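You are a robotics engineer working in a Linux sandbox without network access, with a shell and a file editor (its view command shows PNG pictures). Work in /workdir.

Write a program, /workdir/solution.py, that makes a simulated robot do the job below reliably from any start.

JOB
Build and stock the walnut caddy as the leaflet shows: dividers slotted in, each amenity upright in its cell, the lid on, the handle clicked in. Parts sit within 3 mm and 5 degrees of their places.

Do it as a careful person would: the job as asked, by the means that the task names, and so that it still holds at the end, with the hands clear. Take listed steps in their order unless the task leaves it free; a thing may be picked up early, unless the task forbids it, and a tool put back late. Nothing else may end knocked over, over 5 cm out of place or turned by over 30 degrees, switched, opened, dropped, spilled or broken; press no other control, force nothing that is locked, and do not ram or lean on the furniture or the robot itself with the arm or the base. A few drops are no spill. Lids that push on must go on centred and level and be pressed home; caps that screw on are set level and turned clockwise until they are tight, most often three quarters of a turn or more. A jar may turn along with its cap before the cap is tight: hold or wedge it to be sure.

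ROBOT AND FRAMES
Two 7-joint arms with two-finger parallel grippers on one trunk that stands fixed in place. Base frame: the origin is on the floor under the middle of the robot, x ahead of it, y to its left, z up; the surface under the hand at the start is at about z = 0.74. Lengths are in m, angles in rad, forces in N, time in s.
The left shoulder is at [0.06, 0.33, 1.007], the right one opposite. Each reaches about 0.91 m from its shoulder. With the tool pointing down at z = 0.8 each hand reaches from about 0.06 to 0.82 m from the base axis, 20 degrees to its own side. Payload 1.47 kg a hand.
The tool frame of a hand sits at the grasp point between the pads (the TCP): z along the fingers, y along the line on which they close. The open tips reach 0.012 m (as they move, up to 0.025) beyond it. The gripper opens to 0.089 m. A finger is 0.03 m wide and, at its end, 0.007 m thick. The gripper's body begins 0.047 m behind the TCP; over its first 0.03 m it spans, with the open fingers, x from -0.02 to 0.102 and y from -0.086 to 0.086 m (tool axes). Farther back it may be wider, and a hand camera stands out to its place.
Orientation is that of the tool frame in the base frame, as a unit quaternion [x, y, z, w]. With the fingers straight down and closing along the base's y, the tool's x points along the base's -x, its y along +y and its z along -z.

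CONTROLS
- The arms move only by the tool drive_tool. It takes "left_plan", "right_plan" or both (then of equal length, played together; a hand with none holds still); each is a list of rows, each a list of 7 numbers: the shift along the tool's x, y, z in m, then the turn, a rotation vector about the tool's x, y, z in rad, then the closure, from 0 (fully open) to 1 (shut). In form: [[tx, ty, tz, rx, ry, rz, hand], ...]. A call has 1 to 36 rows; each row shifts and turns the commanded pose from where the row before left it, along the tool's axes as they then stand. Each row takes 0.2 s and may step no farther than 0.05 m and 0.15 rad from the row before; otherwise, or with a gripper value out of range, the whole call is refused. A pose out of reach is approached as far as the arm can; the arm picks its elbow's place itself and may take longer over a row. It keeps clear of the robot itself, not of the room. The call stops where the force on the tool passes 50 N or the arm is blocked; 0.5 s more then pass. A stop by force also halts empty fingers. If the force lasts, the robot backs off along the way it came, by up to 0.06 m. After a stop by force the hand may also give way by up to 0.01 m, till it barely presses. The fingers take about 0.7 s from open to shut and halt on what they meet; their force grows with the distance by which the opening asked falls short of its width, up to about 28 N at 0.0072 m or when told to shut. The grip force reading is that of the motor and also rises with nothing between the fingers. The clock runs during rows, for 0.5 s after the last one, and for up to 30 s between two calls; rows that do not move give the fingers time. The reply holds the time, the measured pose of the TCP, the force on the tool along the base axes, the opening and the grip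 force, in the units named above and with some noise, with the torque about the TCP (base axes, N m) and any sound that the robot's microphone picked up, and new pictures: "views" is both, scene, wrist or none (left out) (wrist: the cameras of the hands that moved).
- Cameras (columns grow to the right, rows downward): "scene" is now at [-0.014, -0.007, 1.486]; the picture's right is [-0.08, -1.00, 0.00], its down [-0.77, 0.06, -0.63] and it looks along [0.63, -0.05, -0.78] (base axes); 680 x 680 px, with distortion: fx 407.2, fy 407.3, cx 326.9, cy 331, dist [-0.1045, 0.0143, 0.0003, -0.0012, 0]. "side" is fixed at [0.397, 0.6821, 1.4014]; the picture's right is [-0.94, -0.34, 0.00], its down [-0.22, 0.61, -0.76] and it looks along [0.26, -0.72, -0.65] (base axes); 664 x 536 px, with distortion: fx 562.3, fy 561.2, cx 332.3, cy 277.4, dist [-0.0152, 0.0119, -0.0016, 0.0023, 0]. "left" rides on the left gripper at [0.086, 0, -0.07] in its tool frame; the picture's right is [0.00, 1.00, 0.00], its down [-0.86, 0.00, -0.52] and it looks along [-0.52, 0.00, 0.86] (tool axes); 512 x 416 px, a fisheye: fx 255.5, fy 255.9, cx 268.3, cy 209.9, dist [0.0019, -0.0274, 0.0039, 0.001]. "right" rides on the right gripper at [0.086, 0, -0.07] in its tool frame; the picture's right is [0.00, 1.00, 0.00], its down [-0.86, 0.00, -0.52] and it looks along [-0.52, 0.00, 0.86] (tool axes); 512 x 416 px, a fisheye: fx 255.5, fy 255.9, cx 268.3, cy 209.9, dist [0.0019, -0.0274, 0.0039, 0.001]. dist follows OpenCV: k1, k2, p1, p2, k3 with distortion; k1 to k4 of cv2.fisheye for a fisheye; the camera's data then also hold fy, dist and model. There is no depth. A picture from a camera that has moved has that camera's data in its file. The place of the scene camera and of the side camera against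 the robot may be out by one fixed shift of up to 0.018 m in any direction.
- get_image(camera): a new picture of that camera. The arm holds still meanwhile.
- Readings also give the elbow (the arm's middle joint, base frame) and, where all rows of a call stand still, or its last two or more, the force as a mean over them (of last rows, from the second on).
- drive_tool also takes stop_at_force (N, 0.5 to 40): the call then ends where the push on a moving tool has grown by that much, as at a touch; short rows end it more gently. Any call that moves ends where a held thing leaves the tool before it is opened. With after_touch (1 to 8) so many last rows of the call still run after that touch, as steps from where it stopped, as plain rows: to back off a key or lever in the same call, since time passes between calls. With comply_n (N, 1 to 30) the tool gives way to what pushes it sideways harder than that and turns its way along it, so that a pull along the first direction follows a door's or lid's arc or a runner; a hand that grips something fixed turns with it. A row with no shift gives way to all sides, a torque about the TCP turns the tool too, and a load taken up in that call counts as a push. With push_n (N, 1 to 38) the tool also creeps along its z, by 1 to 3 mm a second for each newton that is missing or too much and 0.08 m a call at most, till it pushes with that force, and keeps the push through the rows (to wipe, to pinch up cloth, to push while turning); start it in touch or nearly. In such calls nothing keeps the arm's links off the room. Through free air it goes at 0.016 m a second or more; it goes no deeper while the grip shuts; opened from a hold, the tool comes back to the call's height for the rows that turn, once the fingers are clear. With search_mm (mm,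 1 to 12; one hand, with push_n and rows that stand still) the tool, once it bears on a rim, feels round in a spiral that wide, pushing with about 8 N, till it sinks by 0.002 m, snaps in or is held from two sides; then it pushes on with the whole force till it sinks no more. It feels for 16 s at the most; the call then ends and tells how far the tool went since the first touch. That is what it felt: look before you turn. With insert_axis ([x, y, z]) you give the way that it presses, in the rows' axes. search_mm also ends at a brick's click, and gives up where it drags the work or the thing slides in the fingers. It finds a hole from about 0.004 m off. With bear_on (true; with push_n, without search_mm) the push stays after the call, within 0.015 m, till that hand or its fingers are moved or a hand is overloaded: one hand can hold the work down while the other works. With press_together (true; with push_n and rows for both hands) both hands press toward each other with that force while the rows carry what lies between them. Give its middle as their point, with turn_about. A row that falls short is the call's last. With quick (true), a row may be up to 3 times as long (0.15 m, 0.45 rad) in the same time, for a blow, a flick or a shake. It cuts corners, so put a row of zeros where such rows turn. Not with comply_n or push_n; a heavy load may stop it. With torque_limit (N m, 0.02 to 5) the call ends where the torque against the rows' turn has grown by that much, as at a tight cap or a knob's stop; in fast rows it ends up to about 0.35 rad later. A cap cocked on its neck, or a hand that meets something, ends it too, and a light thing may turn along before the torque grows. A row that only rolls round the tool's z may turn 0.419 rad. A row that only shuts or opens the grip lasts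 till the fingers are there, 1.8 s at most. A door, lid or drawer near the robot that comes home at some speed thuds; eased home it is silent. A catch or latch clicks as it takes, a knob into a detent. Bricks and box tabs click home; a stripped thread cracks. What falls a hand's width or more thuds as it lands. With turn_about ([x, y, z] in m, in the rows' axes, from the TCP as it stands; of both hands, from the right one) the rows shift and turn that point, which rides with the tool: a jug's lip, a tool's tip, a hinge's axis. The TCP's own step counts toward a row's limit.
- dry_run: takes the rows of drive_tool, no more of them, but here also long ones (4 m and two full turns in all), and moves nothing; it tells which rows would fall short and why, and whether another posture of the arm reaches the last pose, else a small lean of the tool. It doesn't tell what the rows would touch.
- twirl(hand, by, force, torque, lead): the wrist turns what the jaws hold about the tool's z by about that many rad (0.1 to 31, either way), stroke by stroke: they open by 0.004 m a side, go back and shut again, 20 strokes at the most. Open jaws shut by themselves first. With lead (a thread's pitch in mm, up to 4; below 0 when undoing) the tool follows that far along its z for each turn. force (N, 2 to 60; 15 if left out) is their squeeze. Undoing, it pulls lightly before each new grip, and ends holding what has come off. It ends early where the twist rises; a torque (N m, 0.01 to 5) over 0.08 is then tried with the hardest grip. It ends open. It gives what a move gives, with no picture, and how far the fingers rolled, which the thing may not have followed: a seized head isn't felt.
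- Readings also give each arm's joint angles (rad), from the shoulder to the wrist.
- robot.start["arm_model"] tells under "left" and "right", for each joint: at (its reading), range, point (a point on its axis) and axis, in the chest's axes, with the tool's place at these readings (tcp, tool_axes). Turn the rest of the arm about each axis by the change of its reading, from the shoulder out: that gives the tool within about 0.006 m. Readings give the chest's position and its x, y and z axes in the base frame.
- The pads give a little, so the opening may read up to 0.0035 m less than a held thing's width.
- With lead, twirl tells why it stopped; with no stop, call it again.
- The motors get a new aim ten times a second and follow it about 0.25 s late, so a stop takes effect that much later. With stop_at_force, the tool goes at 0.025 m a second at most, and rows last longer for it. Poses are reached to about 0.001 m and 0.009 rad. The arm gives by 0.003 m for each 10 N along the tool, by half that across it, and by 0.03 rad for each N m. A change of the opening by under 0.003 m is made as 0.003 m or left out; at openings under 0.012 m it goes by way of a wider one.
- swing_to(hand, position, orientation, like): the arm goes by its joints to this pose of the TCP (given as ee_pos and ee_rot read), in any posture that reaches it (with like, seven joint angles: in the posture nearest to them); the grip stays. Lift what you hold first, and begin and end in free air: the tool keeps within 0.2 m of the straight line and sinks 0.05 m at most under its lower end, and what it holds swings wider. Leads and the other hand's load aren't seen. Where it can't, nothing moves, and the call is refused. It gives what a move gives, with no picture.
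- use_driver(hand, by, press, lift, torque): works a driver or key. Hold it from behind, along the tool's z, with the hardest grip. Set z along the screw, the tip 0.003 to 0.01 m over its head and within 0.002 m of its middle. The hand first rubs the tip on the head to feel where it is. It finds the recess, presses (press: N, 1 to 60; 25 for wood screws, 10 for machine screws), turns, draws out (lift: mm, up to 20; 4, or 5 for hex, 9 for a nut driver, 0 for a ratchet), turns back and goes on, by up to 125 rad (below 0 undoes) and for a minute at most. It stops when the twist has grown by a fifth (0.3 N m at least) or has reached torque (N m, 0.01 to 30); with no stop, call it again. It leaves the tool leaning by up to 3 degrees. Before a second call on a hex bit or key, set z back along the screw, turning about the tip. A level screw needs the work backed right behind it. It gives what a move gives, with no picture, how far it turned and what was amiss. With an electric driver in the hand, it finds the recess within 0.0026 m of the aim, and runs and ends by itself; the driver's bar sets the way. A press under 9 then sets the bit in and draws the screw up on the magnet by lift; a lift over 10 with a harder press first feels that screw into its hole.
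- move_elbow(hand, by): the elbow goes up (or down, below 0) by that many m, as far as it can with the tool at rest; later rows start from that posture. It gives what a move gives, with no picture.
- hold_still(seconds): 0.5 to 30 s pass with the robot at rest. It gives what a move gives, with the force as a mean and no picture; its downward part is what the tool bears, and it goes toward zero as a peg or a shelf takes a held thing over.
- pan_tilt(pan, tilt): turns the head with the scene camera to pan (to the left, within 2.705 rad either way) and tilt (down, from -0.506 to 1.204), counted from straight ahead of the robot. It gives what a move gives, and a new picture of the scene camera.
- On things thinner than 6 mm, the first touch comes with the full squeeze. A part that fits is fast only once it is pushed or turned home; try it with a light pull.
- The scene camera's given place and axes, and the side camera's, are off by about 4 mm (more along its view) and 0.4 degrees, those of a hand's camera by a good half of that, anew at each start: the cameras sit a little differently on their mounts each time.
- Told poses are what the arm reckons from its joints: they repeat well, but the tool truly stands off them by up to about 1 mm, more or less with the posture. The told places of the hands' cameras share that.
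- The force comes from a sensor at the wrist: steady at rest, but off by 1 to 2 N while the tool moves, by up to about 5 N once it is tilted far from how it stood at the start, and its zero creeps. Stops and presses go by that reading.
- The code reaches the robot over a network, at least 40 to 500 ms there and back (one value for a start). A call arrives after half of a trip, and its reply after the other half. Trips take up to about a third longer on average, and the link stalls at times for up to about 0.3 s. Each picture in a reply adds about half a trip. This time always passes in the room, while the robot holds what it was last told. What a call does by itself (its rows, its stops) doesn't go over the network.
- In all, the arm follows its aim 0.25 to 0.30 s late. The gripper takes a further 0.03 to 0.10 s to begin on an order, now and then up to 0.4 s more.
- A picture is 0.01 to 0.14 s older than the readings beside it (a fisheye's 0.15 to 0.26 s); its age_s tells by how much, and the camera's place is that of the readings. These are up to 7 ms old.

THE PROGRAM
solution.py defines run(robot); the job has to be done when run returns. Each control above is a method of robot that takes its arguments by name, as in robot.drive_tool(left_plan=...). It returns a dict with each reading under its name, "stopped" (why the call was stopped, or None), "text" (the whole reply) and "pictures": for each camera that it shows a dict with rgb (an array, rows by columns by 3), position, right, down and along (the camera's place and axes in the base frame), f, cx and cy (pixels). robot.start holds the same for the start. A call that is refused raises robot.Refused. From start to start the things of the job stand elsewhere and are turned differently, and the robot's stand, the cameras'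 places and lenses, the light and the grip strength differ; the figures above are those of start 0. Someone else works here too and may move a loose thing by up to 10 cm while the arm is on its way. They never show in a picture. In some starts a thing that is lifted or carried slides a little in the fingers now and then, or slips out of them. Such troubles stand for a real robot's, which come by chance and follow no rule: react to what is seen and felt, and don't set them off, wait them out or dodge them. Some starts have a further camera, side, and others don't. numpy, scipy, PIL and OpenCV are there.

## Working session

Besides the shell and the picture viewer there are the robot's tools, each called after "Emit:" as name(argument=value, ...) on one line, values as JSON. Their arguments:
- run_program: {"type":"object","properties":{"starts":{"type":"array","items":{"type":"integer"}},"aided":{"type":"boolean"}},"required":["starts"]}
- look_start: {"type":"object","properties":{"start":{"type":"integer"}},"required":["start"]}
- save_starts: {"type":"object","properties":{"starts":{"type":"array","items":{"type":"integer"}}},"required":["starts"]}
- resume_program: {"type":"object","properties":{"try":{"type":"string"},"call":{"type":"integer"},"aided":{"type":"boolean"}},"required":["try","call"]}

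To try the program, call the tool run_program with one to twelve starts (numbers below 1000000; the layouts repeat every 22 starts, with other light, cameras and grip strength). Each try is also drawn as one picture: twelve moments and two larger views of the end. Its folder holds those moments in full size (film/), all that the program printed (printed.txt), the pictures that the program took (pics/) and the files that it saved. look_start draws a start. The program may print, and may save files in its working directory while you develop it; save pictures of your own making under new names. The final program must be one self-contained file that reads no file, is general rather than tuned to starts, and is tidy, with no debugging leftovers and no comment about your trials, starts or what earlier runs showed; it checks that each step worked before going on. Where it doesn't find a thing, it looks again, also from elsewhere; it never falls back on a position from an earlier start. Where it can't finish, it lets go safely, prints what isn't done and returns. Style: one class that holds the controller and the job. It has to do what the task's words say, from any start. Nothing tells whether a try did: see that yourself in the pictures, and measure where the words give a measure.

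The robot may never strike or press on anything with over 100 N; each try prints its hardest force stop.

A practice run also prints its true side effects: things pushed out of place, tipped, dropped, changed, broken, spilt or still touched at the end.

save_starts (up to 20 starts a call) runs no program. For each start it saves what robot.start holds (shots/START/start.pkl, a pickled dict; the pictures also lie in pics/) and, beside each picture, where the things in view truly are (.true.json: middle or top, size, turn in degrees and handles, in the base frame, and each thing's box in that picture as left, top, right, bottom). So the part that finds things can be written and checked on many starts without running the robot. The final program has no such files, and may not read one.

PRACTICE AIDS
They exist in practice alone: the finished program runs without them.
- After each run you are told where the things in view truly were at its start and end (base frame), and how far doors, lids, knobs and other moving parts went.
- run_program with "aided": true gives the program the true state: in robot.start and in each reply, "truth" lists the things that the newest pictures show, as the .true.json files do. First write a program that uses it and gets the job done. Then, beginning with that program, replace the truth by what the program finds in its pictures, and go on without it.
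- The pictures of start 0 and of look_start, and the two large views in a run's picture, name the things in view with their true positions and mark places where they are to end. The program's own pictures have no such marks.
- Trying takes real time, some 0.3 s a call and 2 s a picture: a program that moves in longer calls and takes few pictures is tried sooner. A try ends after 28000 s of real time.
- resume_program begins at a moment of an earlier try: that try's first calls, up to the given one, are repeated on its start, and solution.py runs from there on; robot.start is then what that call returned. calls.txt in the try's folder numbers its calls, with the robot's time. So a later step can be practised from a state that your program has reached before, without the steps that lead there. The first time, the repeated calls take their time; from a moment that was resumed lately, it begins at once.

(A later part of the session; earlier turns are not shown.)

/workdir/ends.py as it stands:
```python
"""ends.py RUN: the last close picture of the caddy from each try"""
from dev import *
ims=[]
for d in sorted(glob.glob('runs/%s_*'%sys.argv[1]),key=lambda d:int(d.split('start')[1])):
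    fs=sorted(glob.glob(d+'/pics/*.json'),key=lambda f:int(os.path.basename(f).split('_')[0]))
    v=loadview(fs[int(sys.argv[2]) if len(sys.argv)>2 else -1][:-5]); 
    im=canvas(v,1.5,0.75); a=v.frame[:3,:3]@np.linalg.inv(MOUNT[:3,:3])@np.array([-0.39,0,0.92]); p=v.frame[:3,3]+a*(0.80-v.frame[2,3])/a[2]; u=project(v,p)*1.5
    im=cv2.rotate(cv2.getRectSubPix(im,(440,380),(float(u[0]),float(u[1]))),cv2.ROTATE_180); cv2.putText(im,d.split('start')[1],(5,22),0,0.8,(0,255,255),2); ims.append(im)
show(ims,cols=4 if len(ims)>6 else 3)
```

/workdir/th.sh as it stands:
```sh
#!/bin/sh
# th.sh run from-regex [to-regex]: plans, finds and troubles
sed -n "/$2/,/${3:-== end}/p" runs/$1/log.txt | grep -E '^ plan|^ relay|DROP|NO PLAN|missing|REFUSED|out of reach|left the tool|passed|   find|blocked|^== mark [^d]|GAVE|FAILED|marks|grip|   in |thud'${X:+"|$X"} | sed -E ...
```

View /workdir/v/a.png

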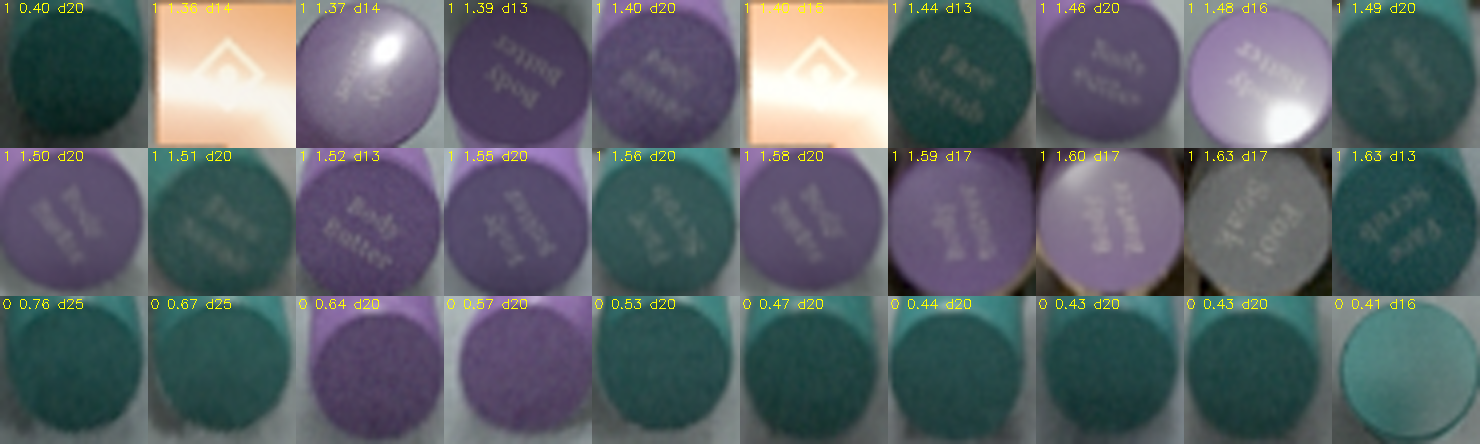

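Emit:
run_program(starts=[154,155,156,157,158,159,160,161,162,163,174,175], aided=false)

```text
start 154: the program ran to its end; ended at 1145 s after 447 calls; force stops 0; side effects: none; picture: runs/034_start154/film.png
truly, at the start (base frame, m): long divider middle [0.68, 0.035, 0.767], turned -90.0 degrees; long divider middle [0.718, 0.035, 0.767], turned -90.0 degrees; short divider middle [0.605, 0.345, 0.767], turned 0.0 degrees; short divider middle [0.605, 0.3, 0.767], turned 0.0 degrees; short divider middle [0.605, 0.255, 0.767], turned 0.0 degrees; mouth rinse middle [0.731, -0.272, 0.798], turned -110.0 degrees; hair balm middle [0.731, -0.128, 0.798], turned -95.0 degrees; bath foam middle [0.655, -0.293, 0.798], turned 106.0 degrees; hand cream middle [0.731, -0.2, 0.798], turned -65.0 degrees; sewing kit carton middle [0.569, -0.272, 0.785], turned -97.0 degrees; shoe sponge carton middle [0.65, -0.2, 0.785], turned -92.0 degrees; cotton buds carton middle [0.569, -0.2, 0.785], turned -87.0 degrees; shaving foam carton middle [0.65, -0.128, 0.785], turned -82.0 degrees; face scrub pot middle [0.509, -0.252, 0.775], turned -52.0 degrees; body butter pot middle [0.428, -0.223, 0.763], turned -104.0 degrees; foot soak pot middle [0.569, -0.128, 0.775], turned -90.0 degrees
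truly, at the end (base frame, m): long divider middle [0.532, 0.055, 0.777], turned -90.0 degrees; long divider middle [0.584, 0.055, 0.777], turned -90.0 degrees; short divider middle [0.558, 0.107, 0.777], turned 0.0 degrees; short divider middle [0.558, 0.055, 0.777], turned 0.0 degrees; short divider middle [0.558, 0.003, 0.777], turned 0.0 degrees; mouth rinse middle [0.609, 0.134, 0.808], turned -80.0 degrees; hair balm middle [0.61, 0.081, 0.808], turned -65.0 degrees; bath foam middle [0.61, 0.029, 0.808], turned 136.0 degrees; hand cream middle [0.611, -0.022, 0.808], turned -50.0 degrees; sewing kit carton middle [0.557, 0.133, 0.795], turned 0.0 degrees; shoe sponge carton middle [0.559, 0.081, 0.795], turned -90.0 degrees; cotton buds carton middle [0.559, 0.029, 0.795], turned -90.0 degrees; shaving foam carton middle [0.558, -0.022, 0.795], turned -90.0 degrees; face scrub pot middle [0.506, 0.133, 0.785], turned -22.0 degrees; body butter pot middle [0.507, 0.081, 0.785], turned -74.0 degrees; foot soak pot middle [0.507, 0.029, 0.785], turned -76.0 degrees
The caddy is built and stocked.
tries [1, 1, 1, 1, 1, 1, 1, 1, 1, 1, 1, 1, 1, 1, 1, 1, 1, 1, 1]

start 155: the program ran to its end; ended at 1237 s after 585 calls; force stops 0; side effects: none; picture: runs/034_start155/film.png
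truly, at the start (base frame, m): long divider middle [0.68, -0.065, 0.767], turned -90.0 degrees; long divider middle [0.718, -0.065, 0.767], turned -90.0 degrees; short divider middle [0.605, 0.245, 0.767], turned 0.0 degrees; short divider middle [0.605, 0.2, 0.767], turned 0.0 degrees; short divider middle [0.605, 0.155, 0.767], turned 0.0 degrees; mouth rinse middle [0.838, -0.398, 0.757], turned -91.0 degrees; hair balm middle [0.712, -0.206, 0.798], turned 144.0 degrees; bath foam middle [0.687, -0.48, 0.756], turned -4.0 degrees; hand cream middle [0.834, -0.314, 0.756], turned -87.0 degrees; sewing kit carton middle [0.569, -0.372, 0.785], turned -97.0 degrees; shoe sponge carton middle [0.65, -0.3, 0.785], turned -92.0 degrees; cotton buds carton middle [0.569, -0.3, 0.785], turned -87.0 degrees; shaving foam carton middle [0.609, -0.229, 0.785], turned -57.0 degrees; face scrub pot middle [0.46, -0.349, 0.775], turned 78.0 degrees; body butter pot middle [0.402, -0.412, 0.763], turned -134.0 degrees; foot soak pot middle [0.631, -0.393, 0.775], turned 68.0 degrees
truly, at the end (base frame, m): long divider middle [0.532, -0.045, 0.777], turned -90.0 degrees; long divider middle [0.584, -0.044, 0.777], turned -90.0 degrees; short divider middle [0.558, 0.007, 0.777], turned 0.0 degrees; short divider middle [0.558, -0.045, 0.777], turned 0.0 degrees; short divider middle [0.558, -0.097, 0.777], turned 0.0 degrees; mouth rinse middle [0.61, 0.033, 0.808], turned 19.0 degrees; hair balm middle [0.609, -0.018, 0.808], turned 159.0 degrees; bath foam middle [0.61, -0.07, 0.808], turned 158.0 degrees; hand cream middle [0.609, -0.122, 0.808], turned -126.0 degrees; sewing kit carton middle [0.557, 0.035, 0.795], turned 0.0 degrees; shoe sponge carton middle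 [0.558, -0.018, 0.795], turned -90.0 degrees; cotton buds carton middle [0.558, -0.071, 0.795], turned -90.0 degrees; shaving foam carton middle [0.558, -0.122, 0.795], turned -90.0 degrees; face scrub pot middle [0.505, 0.033, 0.785], turned 123.0 degrees; body butter pot middle [0.506, -0.019, 0.785], turned -89.0 degrees; foot soak pot middle [0.505, -0.071, 0.785], turned 98.0 degrees
The caddy is built and stocked.
tries [1, 1, 1, 1, 1, 2, 1, 1, 2, 1, 1, 1, 1, 1, 1, 1, 1, 2, 1]

start 156: the program ran to its end; ended at 991 s after 447 calls; force stops 0; side effects: none; picture: runs/034_start156/film.png
truly, at the start (base frame, m): long divider middle [0.68, 0.085, 0.767], turned -90.0 degrees; long divider middle [0.718, 0.085, 0.767], turned -90.0 degrees; short divider middle [0.605, 0.395, 0.767], turned 0.0 degrees; short divider middle [0.605, 0.35, 0.767], turned 0.0 degrees; short divider middle [0.605, 0.305, 0.767], turned 0.0 degrees; mouth rinse middle [0.843, -0.311, 0.756], turned 93.0 degrees; hair balm middle [0.731, -0.078, 0.798], turned -95.0 degrees; bath foam middle [0.677, -0.207, 0.798], turned -84.0 degrees; hand cream middle [0.761, -0.178, 0.798], turned -25.0 degrees; sewing kit carton middle [0.592, -0.215, 0.785], turned -101.0 degrees; shoe sponge carton middle [0.65, -0.15, 0.785], turned -92.0 degrees; cotton buds carton middle [0.569, -0.15, 0.785], turned -87.0 degrees; shaving foam carton middle [0.671, -0.084, 0.785], turned 128.0 degrees; face scrub pot middle [0.535, -0.242, 0.775], turned 167.0 degrees; body butter pot middle [0.431, -0.233, 0.763], turned -107.0 degrees; foot soak pot middle [0.569, -0.078, 0.775], turned -90.0 degrees
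truly, at the end (base frame, m): long divider middle [0.532, 0.105, 0.777], turned -90.0 degrees; long divider middle [0.584, 0.105, 0.777], turned -90.0 degrees; short divider middle [0.559, 0.157, 0.777], turned 0.0 degrees; short divider middle [0.559, 0.105, 0.777], turned 0.0 degrees; short divider middle [0.558, 0.053, 0.777], turned 0.0 degrees; mouth rinse middle [0.609, 0.183, 0.808], turned 81.0 degrees; hair balm middle [0.611, 0.132, 0.808], turned -80.0 degrees; bath foam middle [0.609, 0.077, 0.808], turned -54.0 degrees; hand cream middle [0.611, 0.027, 0.808], turned -10.0 degrees; sewing kit carton middle [0.557, 0.182, 0.795], turned 0.0 degrees; shoe sponge carton middle [0.559, 0.13, 0.795], turned -90.0 degrees; cotton buds carton middle [0.559, 0.078, 0.795], turned -90.0 degrees; shaving foam carton middle [0.559, 0.027, 0.795], turned 90.0 degrees; face scrub pot middle [0.507, 0.182, 0.785], turned -164.0 degrees; body butter pot middle [0.506, 0.13, 0.785], turned -78.0 degrees; foot soak pot middle [0.507, 0.079, 0.785], turned -76.0 degrees
The caddy is built and stocked.
tries [1, 1, 1, 1, 1, 2, 1, 1, 1, 1, 1, 1, 1, 1, 1, 1, 1, 1, 1]

start 157: the program ran to its end; ended at 1056 s after 486 calls; force stops 0; side effects: none; picture: runs/034_start157/film.png
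truly, at the start (base frame, m): long divider middle [0.68, 0.035, 0.767], turned -90.0 degrees; long divider middle [0.718, 0.035, 0.767], turned -90.0 degrees; short divider middle [0.605, 0.345, 0.767], turned 0.0 degrees; short divider middle [0.605, 0.3, 0.767], turned 0.0 degrees; short divider middle [0.605, 0.255, 0.767], turned 0.0 degrees; mouth rinse middle [0.731, -0.272, 0.798], turned -110.0 degrees; hair balm middle [0.749, -0.129, 0.798], turned -131.0 degrees; bath foam middle [0.648, -0.29, 0.798], turned 3.0 degrees; hand cream middle [0.731, -0.2, 0.798], turned -65.0 degrees; sewing kit carton middle [0.569, -0.272, 0.785], turned -97.0 degrees; shoe sponge carton middle [0.65, -0.2, 0.785], turned -92.0 degrees; cotton buds carton middle [0.573, -0.207, 0.785], turned 47.0 degrees; shaving foam carton middle [0.65, -0.128, 0.785], turned -82.0 degrees; face scrub pot middle [0.401, -0.152, 0.763], turned 158.0 degrees; body butter pot middle [0.394, -0.283, 0.759], turned -91.0 degrees; foot soak pot middle [0.569, -0.128, 0.775], turned -90.0 degrees
truly, at the end (base frame, m): long divider middle [0.532, 0.055, 0.777], turned -90.0 degrees; long divider middle [0.584, 0.055, 0.777], turned -90.0 degrees; short divider middle [0.558, 0.107, 0.777], turned 0.0 degrees; short divider middle [0.558, 0.055, 0.777], turned 0.0 degrees; short divider middle [0.558, 0.003, 0.777], turned 0.0 degrees; mouth rinse middle [0.609, 0.133, 0.808], turned -80.0 degrees; hair balm middle [0.611, 0.082, 0.808], turned -116.0 degrees; bath foam middle [0.611, 0.03, 0.808], turned 33.0 degrees; hand cream middle [0.612, -0.023, 0.808], turned -50.0 degrees; sewing kit carton middle [0.558, 0.133, 0.795], turned 0.0 degrees; shoe sponge carton middle [0.558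, 0.082, 0.795], turned -90.0 degrees; cotton buds carton middle [0.558, 0.029, 0.795], turned 90.0 degrees; shaving foam carton middle [0.558, -0.022, 0.795], turned -90.0 degrees; face scrub pot middle [0.505, 0.132, 0.785], turned -174.0 degrees; body butter pot middle [0.506, 0.081, 0.785], turned -70.0 degrees; foot soak pot middle [0.506, 0.03, 0.785], turned -78.0 degrees
The caddy is built and stocked.
tries [1, 1, 1, 1, 1, 1, 1, 1, 1, 1, 1, 1, 1, 1, 1, 3, 2, 1, 1]

start 158: the program ran to its end; ended at 1134 s after 444 calls; force stops 0; side effects: none; picture: runs/034_start158/film.png
truly, at the start (base frame, m): long divider middle [0.68, 0.135, 0.767], turned -90.0 degrees; long divider middle [0.718, 0.135, 0.767], turned -90.0 degrees; short divider middle [0.605, 0.445, 0.767], turned 0.0 degrees; short divider middle [0.605, 0.4, 0.767], turned 0.0 degrees; short divider middle [0.605, 0.355, 0.767], turned 0.0 degrees; mouth rinse middle [0.731, -0.199, 0.798], turned -1.0 degrees; hair balm middle [0.659, -0.034, 0.798], turned -11.0 degrees; bath foam middle [0.628, -0.172, 0.798], turned -51.0 degrees; hand cream middle [0.725, -0.118, 0.798], turned 100.0 degrees; sewing kit carton middle [0.569, -0.172, 0.785], turned -97.0 degrees; shoe sponge carton middle [0.65, -0.1, 0.785], turned -92.0 degrees; cotton buds carton middle [0.569, -0.1, 0.785], turned -87.0 degrees; shaving foam carton middle [0.691, 0.293, 0.785], turned 175.0 degrees; face scrub pot middle [0.511, -0.014, 0.775], turned -9.0 degrees; body butter pot middle [0.404, -0.173, 0.763], turned -62.0 degrees; foot soak pot middle [0.569, -0.028, 0.775], turned -90.0 degrees
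truly, at the end (base frame, m): long divider middle [0.532, 0.155, 0.777], turned -90.0 degrees; long divider middle [0.584, 0.155, 0.777], turned -90.0 degrees; short divider middle [0.558, 0.207, 0.777], turned 0.0 degrees; short divider middle [0.558, 0.155, 0.777], turned 0.0 degrees; short divider middle [0.558, 0.103, 0.777], turned 0.0 degrees; mouth rinse middle [0.61, 0.232, 0.808], turned 45.0 degrees; hair balm middle [0.611, 0.18, 0.808], turned 4.0 degrees; bath foam middle [0.61, 0.128, 0.808], turned -21.0 degrees; hand cream middle [0.611, 0.076, 0.808], turned 129.0 degrees; sewing kit carton middle [0.557, 0.233, 0.795], turned -90.0 degrees; shoe sponge carton middle [0.559, 0.181, 0.795], turned -90.0 degrees; cotton buds carton middle [0.558, 0.129, 0.795], turned -90.0 degrees; shaving foam carton middle [0.558, 0.078, 0.795], turned 90.0 degrees; face scrub pot middle [0.507, 0.233, 0.785], turned 19.0 degrees; body butter pot middle [0.506, 0.181, 0.785], turned -33.0 degrees; foot soak pot middle [0.506, 0.13, 0.785], turned -77.0 degrees
The caddy is built and stocked.
tries [1, 1, 1, 1, 1, 1, 1, 1, 1, 1, 1, 1, 1, 1, 2, 1, 1, 1, 1]

start 159: the program ran to its end; ended at 1007 s after 466 calls; force stops 0; side effects: none; picture: runs/034_start159/film.png
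truly, at the start (base frame, m): long divider middle [0.68, 0.035, 0.767], turned -90.0 degrees; long divider middle [0.718, 0.035, 0.767], turned -90.0 degrees; short divider middle [0.605, 0.345, 0.767], turned 0.0 degrees; short divider middle [0.605, 0.3, 0.767], turned 0.0 degrees; short divider middle [0.605, 0.255, 0.767], turned 0.0 degrees; mouth rinse middle [0.767, -0.26, 0.798], turned 0.0 degrees; hair balm middle [0.749, -0.131, 0.798], turned -87.0 degrees; bath foam middle [0.623, -0.38, 0.756], turned -1.0 degrees; hand cream middle [0.731, -0.2, 0.798], turned -65.0 degrees; sewing kit carton middle [0.569, -0.272, 0.785], turned -97.0 degrees; shoe sponge carton middle [0.647, -0.214, 0.785], turned 143.0 degrees; cotton buds carton middle [0.569, -0.2, 0.785], turned -87.0 degrees; shaving foam carton middle [0.626, -0.151, 0.785], turned -103.0 degrees; face scrub pot middle [0.398, -0.136, 0.763], turned -129.0 degrees; body butter pot middle [0.403, -0.231, 0.763], turned -145.0 degrees; foot soak pot middle [0.569, -0.128, 0.775], turned -90.0 degrees
truly, at the end (base frame, m): long divider middle [0.532, 0.055, 0.777], turned -90.0 degrees; long divider middle [0.584, 0.055, 0.777], turned -90.0 degrees; short divider middle [0.558, 0.107, 0.777], turned 0.0 degrees; short divider middle [0.558, 0.055, 0.777], turned 0.0 degrees; short divider middle [0.558, 0.003, 0.777], turned 0.0 degrees; mouth rinse middle [0.61, 0.135, 0.808], turned 29.0 degrees; hair balm middle [0.61, 0.08, 0.808], turned -72.0 degrees; bath foam middle [0.611, 0.029, 0.808], turned 127.0 degrees; hand cream middle [0.611, -0.023, 0.808], turned -50.0 degrees; sewing kit carton middle [0.558, 0.133, 0.795], turned 0.0 degrees; shoe sponge carton middle [0.557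, 0.081, 0.795], turned 180.0 degrees; cotton buds carton middle [0.557, 0.029, 0.795], turned -90.0 degrees; shaving foam carton middle [0.559, -0.023, 0.795], turned -90.0 degrees; face scrub pot middle [0.505, 0.133, 0.785], turned -100.0 degrees; body butter pot middle [0.507, 0.081, 0.785], turned -116.0 degrees; foot soak pot middle [0.505, 0.03, 0.785], turned -77.0 degrees
The caddy is built and stocked.
tries [1, 1, 1, 1, 1, 1, 1, 2, 1, 1, 1, 1, 1, 1, 1, 1, 1, 1, 1]

start 160: the program ran to its end; ended at 977 s after 477 calls; force stops 0; side effects: none; picture: runs/034_start160/film.png
truly, at the start (base frame, m): long divider middle [0.68, -0.065, 0.767], turned -90.0 degrees; long divider middle [0.718, -0.065, 0.767], turned -90.0 degrees; short divider middle [0.605, 0.245, 0.767], turned 0.0 degrees; short divider middle [0.605, 0.2, 0.767], turned 0.0 degrees; short divider middle [0.605, 0.155, 0.767], turned 0.0 degrees; mouth rinse middle [0.761, -0.392, 0.798], turned 2.0 degrees; hair balm middle [0.708, -0.214, 0.798], turned 38.0 degrees; bath foam middle [0.665, -0.386, 0.798], turned -169.0 degrees; hand cream middle [0.83, -0.345, 0.756], turned -88.0 degrees; sewing kit carton middle [0.588, -0.382, 0.785], turned -86.0 degrees; shoe sponge carton middle [0.65, -0.3, 0.785], turned -92.0 degrees; cotton buds carton middle [0.569, -0.3, 0.785], turned -87.0 degrees; shaving foam carton middle [0.649, -0.212, 0.785], turned -20.0 degrees; face scrub pot middle [0.468, -0.326, 0.775], turned -64.0 degrees; body butter pot middle [0.429, -0.228, 0.763], turned 105.0 degrees; foot soak pot middle [0.569, -0.228, 0.775], turned -90.0 degrees
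truly, at the end (base frame, m): long divider middle [0.532, -0.045, 0.777], turned -90.0 degrees; long divider middle [0.584, -0.045, 0.777], turned -90.0 degrees; short divider middle [0.558, 0.006, 0.777], turned 0.0 degrees; short divider middle [0.558, -0.045, 0.777], turned 0.0 degrees; short divider middle [0.559, -0.098, 0.777], turned 0.0 degrees; mouth rinse middle [0.61, 0.031, 0.808], turned 32.0 degrees; hair balm middle [0.61, -0.02, 0.808], turned 53.0 degrees; bath foam middle [0.61, -0.071, 0.808], turned -139.0 degrees; hand cream middle [0.611, -0.122, 0.808], turned -128.0 degrees; sewing kit carton middle [0.557, 0.031, 0.795], turned 0.0 degrees; shoe sponge carton middle [0.557, -0.019, 0.795], turned -90.0 degrees; cotton buds carton middle [0.558, -0.072, 0.795], turned -90.0 degrees; shaving foam carton middle [0.558, -0.123, 0.795], turned 0.0 degrees; face scrub pot middle [0.506, 0.033, 0.785], turned -19.0 degrees; body butter pot middle [0.507, -0.02, 0.785], turned 121.0 degrees; foot soak pot middle [0.506, -0.072, 0.785], turned -76.0 degrees
The caddy is built and stocked.
tries [1, 1, 1, 1, 1, 1, 1, 1, 2, 1, 1, 1, 1, 2, 1, 1, 1, 1, 1]

start 161: the program ran to its end; ended at 953 s after 458 calls; force stops 0; side effects: none; picture: runs/034_start161/film.png
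truly, at the start (base frame, m): long divider middle [0.68, 0.085, 0.767], turned -90.0 degrees; long divider middle [0.718, 0.085, 0.767], turned -90.0 degrees; short divider middle [0.605, 0.395, 0.767], turned 0.0 degrees; short divider middle [0.605, 0.35, 0.767], turned 0.0 degrees; short divider middle [0.605, 0.305, 0.767], turned 0.0 degrees; mouth rinse middle [0.654, -0.334, 0.756], turned -4.0 degrees; hair balm middle [0.731, -0.078, 0.798], turned -95.0 degrees; bath foam middle [0.626, -0.242, 0.798], turned 105.0 degrees; hand cream middle [0.731, -0.15, 0.798], turned -65.0 degrees; sewing kit carton middle [0.569, -0.222, 0.785], turned -97.0 degrees; shoe sponge carton middle [0.672, -0.16, 0.785], turned -67.0 degrees; cotton buds carton middle [0.569, -0.15, 0.785], turned -87.0 degrees; shaving foam carton middle [0.666, -0.063, 0.785], turned 20.0 degrees; face scrub pot middle [0.488, -0.222, 0.775], turned -90.0 degrees; body butter pot middle [0.427, -0.051, 0.763], turned -19.0 degrees; foot soak pot middle [0.569, -0.078, 0.775], turned -90.0 degrees
truly, at the end (base frame, m): long divider middle [0.532, 0.105, 0.777], turned -90.0 degrees; long divider middle [0.584, 0.105, 0.777], turned -90.0 degrees; short divider middle [0.558, 0.157, 0.777], turned 0.0 degrees; short divider middle [0.558, 0.105, 0.777], turned 0.0 degrees; short divider middle [0.558, 0.053, 0.777], turned 0.0 degrees; mouth rinse middle [0.609, 0.183, 0.808], turned 144.0 degrees; hair balm middle [0.61, 0.13, 0.808], turned -79.0 degrees; bath foam middle [0.611, 0.078, 0.808], turned 135.0 degrees; hand cream middle [0.61, 0.027, 0.808], turned -50.0 degrees; sewing kit carton middle [0.557, 0.183, 0.795], turned -90.0 degrees; shoe sponge carton middle [0.558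, 0.131, 0.795], turned -90.0 degrees; cotton buds carton middle [0.559, 0.078, 0.795], turned -90.0 degrees; shaving foam carton middle [0.557, 0.027, 0.795], turned 0.0 degrees; face scrub pot middle [0.506, 0.183, 0.785], turned -57.0 degrees; body butter pot middle [0.507, 0.131, 0.785], turned 11.0 degrees; foot soak pot middle [0.506, 0.079, 0.785], turned -75.0 degrees
The caddy is built and stocked.
tries [1, 1, 1, 2, 1, 1, 1, 1, 1, 2, 1, 1, 1, 1, 1, 2, 1, 1, 1]

start 162: the program ran to its end; ended at 1510 s after 523 calls; force stops 0; side effects: none; picture: runs/034_start162/film.png
truly, at the start (base frame, m): long divider middle [0.68, -0.015, 0.767], turned -90.0 degrees; long divider middle [0.718, -0.015, 0.767], turned -90.0 degrees; short divider middle [0.605, 0.295, 0.767], turned 0.0 degrees; short divider middle [0.605, 0.25, 0.767], turned 0.0 degrees; short divider middle [0.605, 0.205, 0.767], turned 0.0 degrees; mouth rinse middle [0.712, -0.349, 0.798], turned -33.0 degrees; hair balm middle [0.724, -0.201, 0.798], turned -136.0 degrees; bath foam middle [0.625, -0.308, 0.798], turned -109.0 degrees; hand cream middle [0.833, -0.28, 0.757], turned -89.0 degrees; sewing kit carton middle [0.569, -0.322, 0.785], turned -97.0 degrees; shoe sponge carton middle [0.656, -0.241, 0.785], turned -119.0 degrees; cotton buds carton middle [0.569, -0.25, 0.785], turned -87.0 degrees; shaving foam carton middle [0.645, -0.166, 0.785], turned 158.0 degrees; face scrub pot middle [0.487, -0.252, 0.775], turned 13.0 degrees; body butter pot middle [0.39, -0.213, 0.763], turned 168.0 degrees; foot soak pot middle [0.569, -0.178, 0.775], turned -90.0 degrees
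truly, at the end (base frame, m): long divider middle [0.532, 0.005, 0.777], turned -90.0 degrees; long divider middle [0.652, -0.003, 0.767], turned -90.0 degrees; short divider middle [0.605, 0.295, 0.767], turned 0.0 degrees; short divider middle [0.605, 0.25, 0.767], turned 0.0 degrees; short divider middle [0.605, 0.205, 0.767], turned 0.0 degrees; mouth rinse middle [0.712, -0.349, 0.798], turned -33.0 degrees; hair balm middle [0.724, -0.201, 0.798], turned -136.0 degrees; bath foam middle [0.625, -0.308, 0.798], turned -109.0 degrees; hand cream middle [0.833, -0.28, 0.757], turned -89.0 degrees; sewing kit carton middle [0.569, -0.322, 0.785], turned -97.0 degrees; shoe sponge carton middle [0.656, -0.241, 0.785], turned -119.0 degrees; cotton buds carton middle [0.569, -0.25, 0.785], turned -87.0 degrees; shaving foam carton middle [0.349, -0.049, 0.773], turned 180.0 degrees; face scrub pot middle [0.487, -0.252, 0.775], turned 13.0 degrees; body butter pot middle [0.39, -0.213, 0.763], turned 168.0 degrees; foot soak pot middle [0.569, -0.178, 0.775], turned -90.0 degrees
Stopped: the long divider won't go to its place
Not done: long divider, short divider, short divider, short divider, mouth rinse, hair balm, bath foam, hand cream, sewing kit, shoe sponge, cotton buds, shaving foam, cream jar, face scrub, body butter, foot soak, lid, handle
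tries [1, 24, 0, 0, 0, 0, 0, 0, 0, 0, 0, 0, 0, 0, 0, 0, 0, 0, 0]

start 163: the program ran to its end; ended at 898 s after 439 calls; force stops 0; side effects: none; picture: runs/034_start163/film.png
truly, at the start (base frame, m): long divider middle [0.68, 0.035, 0.767], turned -90.0 degrees; long divider middle [0.718, 0.035, 0.767], turned -90.0 degrees; short divider middle [0.605, 0.345, 0.767], turned 0.0 degrees; short divider middle [0.605, 0.3, 0.767], turned 0.0 degrees; short divider middle [0.605, 0.255, 0.767], turned 0.0 degrees; mouth rinse middle [0.759, -0.287, 0.798], turned 115.0 degrees; hair balm middle [0.731, -0.128, 0.798], turned -95.0 degrees; bath foam middle [0.684, -0.279, 0.798], turned 9.0 degrees; hand cream middle [0.755, -0.196, 0.798], turned 0.0 degrees; sewing kit carton middle [0.585, -0.303, 0.785], turned 178.0 degrees; shoe sponge carton middle [0.631, -0.209, 0.785], turned -43.0 degrees; cotton buds carton middle [0.569, -0.2, 0.785], turned -87.0 degrees; shaving foam carton middle [0.65, -0.128, 0.785], turned -82.0 degrees; face scrub pot middle [0.464, -0.221, 0.775], turned 30.0 degrees; body butter pot middle [0.404, -0.091, 0.763], turned 111.0 degrees; foot soak pot middle [0.569, -0.128, 0.775], turned -90.0 degrees
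truly, at the end (base frame, m): long divider middle [0.532, 0.055, 0.777], turned -90.0 degrees; long divider middle [0.584, 0.055, 0.777], turned -90.0 degrees; short divider middle [0.558, 0.107, 0.777], turned 0.0 degrees; short divider middle [0.558, 0.055, 0.777], turned 0.0 degrees; short divider middle [0.558, 0.003, 0.777], turned 0.0 degrees; mouth rinse middle [0.61, 0.133, 0.808], turned 145.0 degrees; hair balm middle [0.61, 0.08, 0.808], turned -64.0 degrees; bath foam middle [0.611, 0.031, 0.808], turned 45.0 degrees; hand cream middle [0.61, -0.023, 0.808], turned 16.0 degrees; sewing kit carton middle [0.559, 0.133, 0.795], turned -90.0 degrees; shoe sponge carton middle [0.559, 0.081, 0.795], turned 0.0 degrees; cotton buds carton middle [0.558, 0.029, 0.795], turned -90.0 degrees; shaving foam carton middle [0.558, -0.023, 0.795], turned -90.0 degrees; face scrub pot middle [0.508, 0.133, 0.785], turned 53.0 degrees; body butter pot middle [0.505, 0.081, 0.785], turned 142.0 degrees; foot soak pot middle [0.507, 0.029, 0.785], turned -76.0 degrees
The caddy is built and stocked.
tries [1, 1, 1, 1, 1, 1, 1, 2, 1, 1, 1, 1, 1, 1, 1, 1, 1, 1, 1]

start 174: the program ran to its end; ended at 1104 s after 510 calls; force stops 0; side effects: none; picture: runs/034_start174/film.png
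truly, at the start (base frame, m): long divider middle [0.68, -0.015, 0.767], turned -90.0 degrees; long divider middle [0.718, -0.015, 0.767], turned -90.0 degrees; short divider middle [0.605, 0.295, 0.767], turned 0.0 degrees; short divider middle [0.605, 0.25, 0.767], turned 0.0 degrees; short divider middle [0.605, 0.205, 0.767], turned 0.0 degrees; mouth rinse middle [0.764, -0.321, 0.798], turned -56.0 degrees; hair balm middle [0.734, -0.166, 0.798], turned 85.0 degrees; bath foam middle [0.638, -0.339, 0.798], turned 54.0 degrees; hand cream middle [0.702, -0.263, 0.798], turned 13.0 degrees; sewing kit carton middle [0.569, -0.322, 0.785], turned -97.0 degrees; shoe sponge carton middle [0.624, -0.263, 0.785], turned -172.0 degrees; cotton buds carton middle [0.569, -0.25, 0.785], turned -87.0 degrees; shaving foam carton middle [0.65, -0.178, 0.785], turned -82.0 degrees; face scrub pot middle [0.493, -0.392, 0.758], turned 177.0 degrees; body butter pot middle [0.392, -0.3, 0.763], turned 71.0 degrees; foot soak pot middle [0.569, -0.178, 0.775], turned -90.0 degrees
truly, at the end (base frame, m): long divider middle [0.532, 0.005, 0.777], turned -90.0 degrees; long divider middle [0.584, 0.005, 0.777], turned -90.0 degrees; short divider middle [0.558, 0.057, 0.777], turned 0.0 degrees; short divider middle [0.559, 0.005, 0.777], turned 0.0 degrees; short divider middle [0.559, -0.047, 0.777], turned 0.0 degrees; mouth rinse middle [0.611, 0.084, 0.808], turned -12.0 degrees; hair balm middle [0.611, 0.031, 0.808], turned 100.0 degrees; bath foam middle [0.61, -0.021, 0.808], turned 84.0 degrees; hand cream middle [0.611, -0.072, 0.808], turned 27.0 degrees; sewing kit carton middle [0.557, 0.083, 0.795], turned 0.0 degrees; shoe sponge carton middle [0.558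, 0.032, 0.795], turned -90.0 degrees; cotton buds carton middle [0.558, -0.021, 0.795], turned -90.0 degrees; shaving foam carton middle [0.558, -0.073, 0.795], turned -90.0 degrees; face scrub pot middle [0.507, 0.083, 0.785], turned -146.0 degrees; body butter pot middle [0.507, 0.03, 0.785], turned 101.0 degrees; foot soak pot middle [0.506, -0.021, 0.785], turned -76.0 degrees
The caddy is built and stocked.
tries [1, 1, 1, 1, 1, 1, 1, 1, 1, 1, 1, 1, 1, 1, 2, 1, 1, 2, 1]

start 175: the program ran to its end; ended at 1067 s after 459 calls; force stops 0; side effects: none; picture: runs/034_start175/film.png
truly, at the start (base frame, m): long divider middle [0.68, 0.085, 0.767], turned -90.0 degrees; long divider middle [0.718, 0.085, 0.767], turned -90.0 degrees; short divider middle [0.605, 0.395, 0.767], turned 0.0 degrees; short divider middle [0.605, 0.35, 0.767], turned 0.0 degrees; short divider middle [0.605, 0.305, 0.767], turned 0.0 degrees; mouth rinse middle [0.761, -0.239, 0.798], turned 27.0 degrees; hair balm middle [0.71, -0.07, 0.798], turned -130.0 degrees; bath foam middle [0.65, -0.222, 0.798], turned -80.0 degrees; hand cream middle [0.744, -0.157, 0.798], turned 72.0 degrees; sewing kit carton middle [0.569, -0.222, 0.785], turned -97.0 degrees; shoe sponge carton middle [0.655, -0.14, 0.785], turned -146.0 degrees; cotton buds carton middle [0.569, -0.15, 0.785], turned -87.0 degrees; shaving foam carton middle [0.637, -0.056, 0.785], turned -85.0 degrees; face scrub pot middle [0.403, -0.076, 0.759], turned 89.0 degrees; body butter pot middle [0.393, -0.147, 0.763], turned -64.0 degrees; foot soak pot middle [0.569, -0.078, 0.775], turned -90.0 degrees
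truly, at the end (base frame, m): long divider middle [0.532, 0.105, 0.777], turned -90.0 degrees; long divider middle [0.584, 0.105, 0.777], turned -90.0 degrees; short divider middle [0.558, 0.157, 0.777], turned 0.0 degrees; short divider middle [0.558, 0.106, 0.777], turned 0.0 degrees; short divider middle [0.558, 0.053, 0.777], turned 0.0 degrees; mouth rinse middle [0.609, 0.183, 0.808], turned 72.0 degrees; hair balm middle [0.609, 0.132, 0.808], turned -115.0 degrees; bath foam middle [0.611, 0.079, 0.808], turned -51.0 degrees; hand cream middle [0.61, 0.027, 0.808], turned 87.0 degrees; sewing kit carton middle [0.558, 0.183, 0.795], turned 0.0 degrees; shoe sponge carton middle [0.558, 0.131, 0.795], turned -90.0 degrees; cotton buds carton middle [0.558, 0.08, 0.795], turned -90.0 degrees; shaving foam carton middle [0.559, 0.028, 0.795], turned -90.0 degrees; face scrub pot middle [0.505, 0.182, 0.785], turned 29.0 degrees; body butter pot middle [0.506, 0.131, 0.785], turned -50.0 degrees; foot soak pot middle [0.506, 0.079, 0.785], turned -75.0 degrees
The caddy is built and stocked.
tries [1, 1, 1, 1, 1, 1, 1, 1, 1, 1, 1, 1, 1, 1, 2, 1, 1, 1, 1]
```

```bash
cd /workdir && python mkfinal.py; python ends.py 034; N=34 X="track|   load|slot|tipping" W=150 ./th.sh 034_start162 "mark long divider"
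```

```text
lines 2133 classes 1
undefined trouble 2127
unused local palette row
== mark LD call 80 t175 cpu 103
plan LD home r (sl15 w1.9 r13.2)>(sl15 w2.0 r8.8) c1.0 g22
track LD [.718 -.015 .756] tilt 0.1 yaw 90.0 1.0 moved [ 2.3 -0.4 0. ]
grip .003 26.2 [0.4 0.1 0.2] [-.529 -.510 .165]
#87 t189 r [.593, -.003, .852] gap 0.0 23.0 stopped in row 6 (right hand): the held thing left the tool; the commanded pose is now the measured one st
find LD 3 [.660 -.001 .750] tilt 14.1 yaw 90.2 0.88
marks None None
plan shaving foam aside r (sl0 w0.6 r16.6)>(sl0 w0.8 r30.0) c0.1 g22
track shaving foam [.645 -.165 .751] tilt 0.1 yaw 67.8 1.19 moved [-0.1 0.6 -0. ]
marks 2.55 None
find shaving foam 3 [.675 -.162 .751] tilt 0.1 yaw -27.8 1.32
marks 3.69 None
plan shaving foam aside r (sl0 w3.9 r25.0)>(sl0 w3.9 r30.0) c0.5 g22
track shaving foam [.674 -.162 .751] tilt 0.1 yaw -27.8 1.15 moved [-0.6 0.2 -0. ]
marks 2.71 None
grip .035 8.1 [ 0.6 0.2 -0.1] [-.490 .407 -.695]
load right 1 shift [-1. -0.3 1.1] turn [0.3 0.2 0. ] [1.09 1.13]
in [0. 0. 0.] [-0.6 0.7 -0.3]
track shaving foam [.349 -.049 .739] tilt 0.3 yaw 179.7 1.21 moved [-0.2 0.2 -0. ]
marks 3.12 None
NO PLAN LD
find LD 3 [.651 -.002 .752] tilt 0.0 yaw 90.3 1.15
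marks None None
NO PLAN LD
find LD 3 [.651 -.003 .752] tilt 0.0 yaw 90.2 1.17
marks None None
NO PLAN LD
find LD 3 [.652 -.002 .752] tilt 0.1 yaw 90.2 0.95
marks None None
NO PLAN LD
find LD 3 [.651 -.002 .752] tilt 0.0 yaw 90.3 1.13
marks None None
NO PLAN LD
find LD 3 [.651 -.003 .752] tilt 0.0 yaw 90.2 1.17
```

```bash
cd /workdir && sed -n 1,212p src/10_math.py
```

```text
# ---------------------------------------------------------------- poses

X, Y, Z = np.eye(3)


def unit(v):
    return v / (np.linalg.norm(v, axis=-1, keepdims=True) + 1e-12)


def turn(vector):
    return cv2.Rodrigues(np.asarray(vector, float))[0]


def turn_between(start, end):
    """Rotation vector, in base axes, from one pose's orientation to another's."""
    return Rotation.from_matrix(end[:3, :3] @ start[:3, :3].T).as_rotvec()


def pose(position=(0, 0, 0), rotation=np.eye(3)):
    matrix = np.eye(4)
    matrix[:3, :3], matrix[:3, 3] = rotation, position
    return matrix


def invert(frame):
    return np.linalg.inv(frame)


def apply(frame, points):
    return np.asarray(points, float) @ frame[:3, :3].T + frame[:3, 3]


def shifted(frame, offset):
    return pose(frame[:3, 3] + offset, frame[:3, :3])


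def at_height(frame, height):
    return shifted(frame, Z * (height - frame[2, 3]))


def turned(frame, vector, pivot):
    rotation = turn(vector)
    return pose(pivot + rotation @ (frame[:3, 3] - pivot), rotation @ frame[:3, :3])


def heading(vector):
    return np.arctan2(vector[1], vector[0])


def tool(position, yaw=0.0, lean=0.0):
    """Tool pointing down, its camera behind it, then leant ahead and yawed."""
    return pose(position, turn(Z * yaw) @ turn(-Y * lean) @ np.diag([-1.0, 1.0, -1.0]))


def aimed(point, yaw, lean, distance):
    """A tool pose whose camera sees a point from this far, below the fingers in the picture."""
    frame = tool(point, yaw, lean)
    return shifted(frame, -frame[:3, :3] @ (np.array([0.086, 0, -0.07]) + distance * np.array([-0.39, 0, 0.92])))


def between(start, end, step, angle):
    """Poses on the straight way from start (left out) to end."""
    offset, vector = end[:3, 3] - start[:3, 3], turn_between(start, end)
    count = int(max(np.linalg.norm(offset) / step, np.linalg.norm(vector) / angle)) + 1
    return [pose(start[:3, 3] + offset * k / count, turn(vector * k / count) @ start[:3, :3])
            for k in range(1, count + 1)]


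def along(poses, step, angle):
    return [p for a, b in zip(poses, poses[1:]) for p in between(a, b, step, angle)]


def lattice(*axes):
    return np.stack(np.meshgrid(*axes, indexing="ij"), -1).reshape(-1, len(axes))


def spread(half, step):
    count = int(round(half / step))
    return np.arange(-count, count + 1) * step


# ---------------------------------------------------------------- arm kinematics

def make_arm(model, chest):
    axes = unit(np.array(model["axis"], float))
    skew = np.cross(np.eye(3)[None], axes[:, None])
    tcp = pose(model["tcp"], Rotation.from_matrix(np.array(model["tool_axes"]).T).as_matrix())
    low, high = np.array(model["range"]).T
    return Record(zero=np.array(model["at"]), points=np.array(model["point"]), axes=axes,
                  skew=skew, tcp=tcp, chest=chest, low=low, high=high)


def forward(arm, joints):
    """Tool poses, joint places and joint axes for a batch of postures."""
    frame = np.tile(arm.chest, (len(joints), 1, 1))
    link = np.tile(np.eye(4), (len(joints), 1, 1))
    points, axes = [], []
    for angle, point, axis, skew in zip((joints - arm.zero).T, arm.points, arm.axes, arm.skew):
        points.append(frame[:, :3, :3] @ point + frame[:, :3, 3])
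        axes.append(frame[:, :3, :3] @ axis)
        angle = angle[:, None, None]
        link[:, :3, :3] = np.eye(3) + np.sin(angle) * skew + (1 - np.cos(angle)) * (skew @ skew)
        link[:, :3, 3] = point - link[:, :3, :3] @ point
        frame = frame @ link
    return frame @ arm.tcp, np.stack(points, 1), np.stack(axes, 1)


def inverse(arm, joints, goal, rounds, locked=()):
    """Least joint motion toward a tool pose. Gives the postures and what they miss by."""
    for k in range(rounds + 1):
        frame, points, axes = forward(arm, joints)
        twist = Rotation.from_matrix(goal[:3, :3] @ frame[:, :3, :3].transpose(0, 2, 1))
        error = np.hstack([goal[:3, 3] - frame[:, :3, 3], 0.3 * twist.as_rotvec()])
        miss = np.linalg.norm(error, axis=1)
        if k == rounds or miss.max() < 3e-4:
            return joints, miss
        rates = np.concatenate([np.cross(axes, frame[:, None, :3, 3] - points), 0.3 * axes], 2)
        rates[:, list(locked)] = 0
        normal = rates.transpose(0, 2, 1) @ rates + 1e-4 * np.eye(6)
        step = (rates @ np.linalg.solve(normal, error[..., None]))[..., 0]
        joints = joints + step / np.maximum(1, np.abs(step).max(1, keepdims=True) / 0.4)


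def shoulder(arm):
    return apply(arm.chest, arm.points[0])


def side_of(arm):
    return np.sign(shoulder(arm)[1])


def overreach(arm, goal):
    """By how much the wrist would have to be farther out than the straight arm allows."""
    offset = goal[:3, 3] - 0.247 * goal[:3, 2] - shoulder(arm)
    axial = offset @ goal[:3, 2]
    return np.hypot(axial, np.sqrt(max(0.0, offset @ offset - axial ** 2)) - 0.076) - 0.646


def perch(arm, goal):
    """A pose like this one, high up and drawn back and in, where the arm is free to swing."""
    offset = (goal[:3, 3] - shoulder(arm)) * [1, 1, 0]
    span = np.clip(np.linalg.norm(offset), 0.38, 0.54)
    top = at_height(pose(shoulder(arm) + unit(offset) * span, goal[:3, :3]), PERCH_HEIGHT)
    wrist = apply(top, -0.29 * Z)[1]
    return shifted(top, Y * (np.clip(wrist, -0.49, 0.49) - wrist))


def azimuth(arm, point):
    return heading(point - shoulder(arm))


def winding(arm, goal):
    """How far the wrist is rolled from the end of its range at a tool pose, from 0 to a full turn."""
    yaw = heading(goal[:3, 1]) - np.pi / 2
    return side_of(arm) * (yaw - azimuth(arm, goal[:3, 3] - 0.247 * goal[:3, 2])) % (2 * np.pi)


def postures(arm, goal):
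    """Postures with the elbow up that reach a tool pose."""
    swivel = -side_of(arm) * azimuth(arm, goal[:3, 3] - 0.247 * goal[:3, 2])
    seeds = np.array([[swivel - 0.8 * twist, 0.3, twist, 1.7, -0.3 * twist, bend, roll]
                      for twist in (-0.6, -0.2, 0.2, 0.6, 1.0) for bend in (1.0, -0.3) for roll in (-2, 0, 2)])
    joints, miss = inverse(arm, seeds, goal, 20, locked=[2])
    joints = (joints[miss < MM] + np.pi) % (2 * np.pi) - np.pi
    return joints[np.unique(np.round(joints / 0.2), axis=0, return_index=True)[1]]


def link_room(arm, joints):
    """How far elbow and hand keep from the table, the walls, the shoulders and the parked hand, in units of 0.2 m."""
    frame, points, _ = forward(arm, joints)
    elbow, wrist = points[:, 3], points[:, 5]
    hand = np.stack([wrist, points[:, 6], frame[:, :3, 3]], 1)[:, :, None, :2]
    posts = np.array([shoulder(arm)[:2], shoulder(arm)[:2] * [1, -1], np.array(PARK) * [1, -side_of(arm)]])
    return 5 * np.min([wrist[:, 2] - TABLE_HEIGHT - 0.13, wrist[:, 0] - 0.08, elbow[:, 2] - 1.0,
                       0.56 - np.abs(elbow[:, 1]), side_of(arm) * elbow[:, 1] - 0.05,
                       (np.linalg.norm(hand - posts, axis=3) - [0.21, 0.25, 0.21]).min((1, 2))], 0)


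def ease(arm, joints, path):
    """How far each posture keeps from all limits while it follows a path; below 0, it can't."""
    low = np.maximum(arm.low + 0.12, [-1.7, -0.9, -1.4, 0.55, -2.6, -1.2, -4])
    high = np.minimum(arm.high - 0.12, [2.2, 1.7, 1.7, 2.85, 2.6, 2.5, 4])
    spare = np.full(len(joints), 0.6)
    for goal in along(path, 0.05, 0.2):
        before = joints
        joints, miss = inverse(arm, joints, goal, 4)
        spare = np.min([spare, (joints - low).min(1), (high - joints).min(1), 500 * (1.5 * MM - miss),
                        1.0 - np.abs(joints - before).max(1), link_room(arm, joints)], 0)
        if spare.max() < 0:
            break
    return spare


def overhead(arm, x, y, height=PERCH_HEIGHT):
    """A tool pose that points down here, facing ahead as nearly as the wrist's roll allows."""
    side = side_of(arm)
    return tool((x, y, height), side * max(0.0, side * azimuth(arm, np.array([x, y, 0])) + 0.45))


def backed(goal, height):
    """A tool pose drawn back from a hold: upward, but along the pads where these are tilted."""
    return shifted(goal, unit(Z - goal[2, 1] * goal[:3, 1]) * height)


def hover(arm, goal):
    """A pose over this one from which the camera has a good view, as far as the arm reaches."""
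    poses = [backed(goal, height) for height in (0.06, 0.05, 0.04, 0.03)]
    return next((p for p in poses if overreach(arm, p) < -0.01), poses[-1])
```

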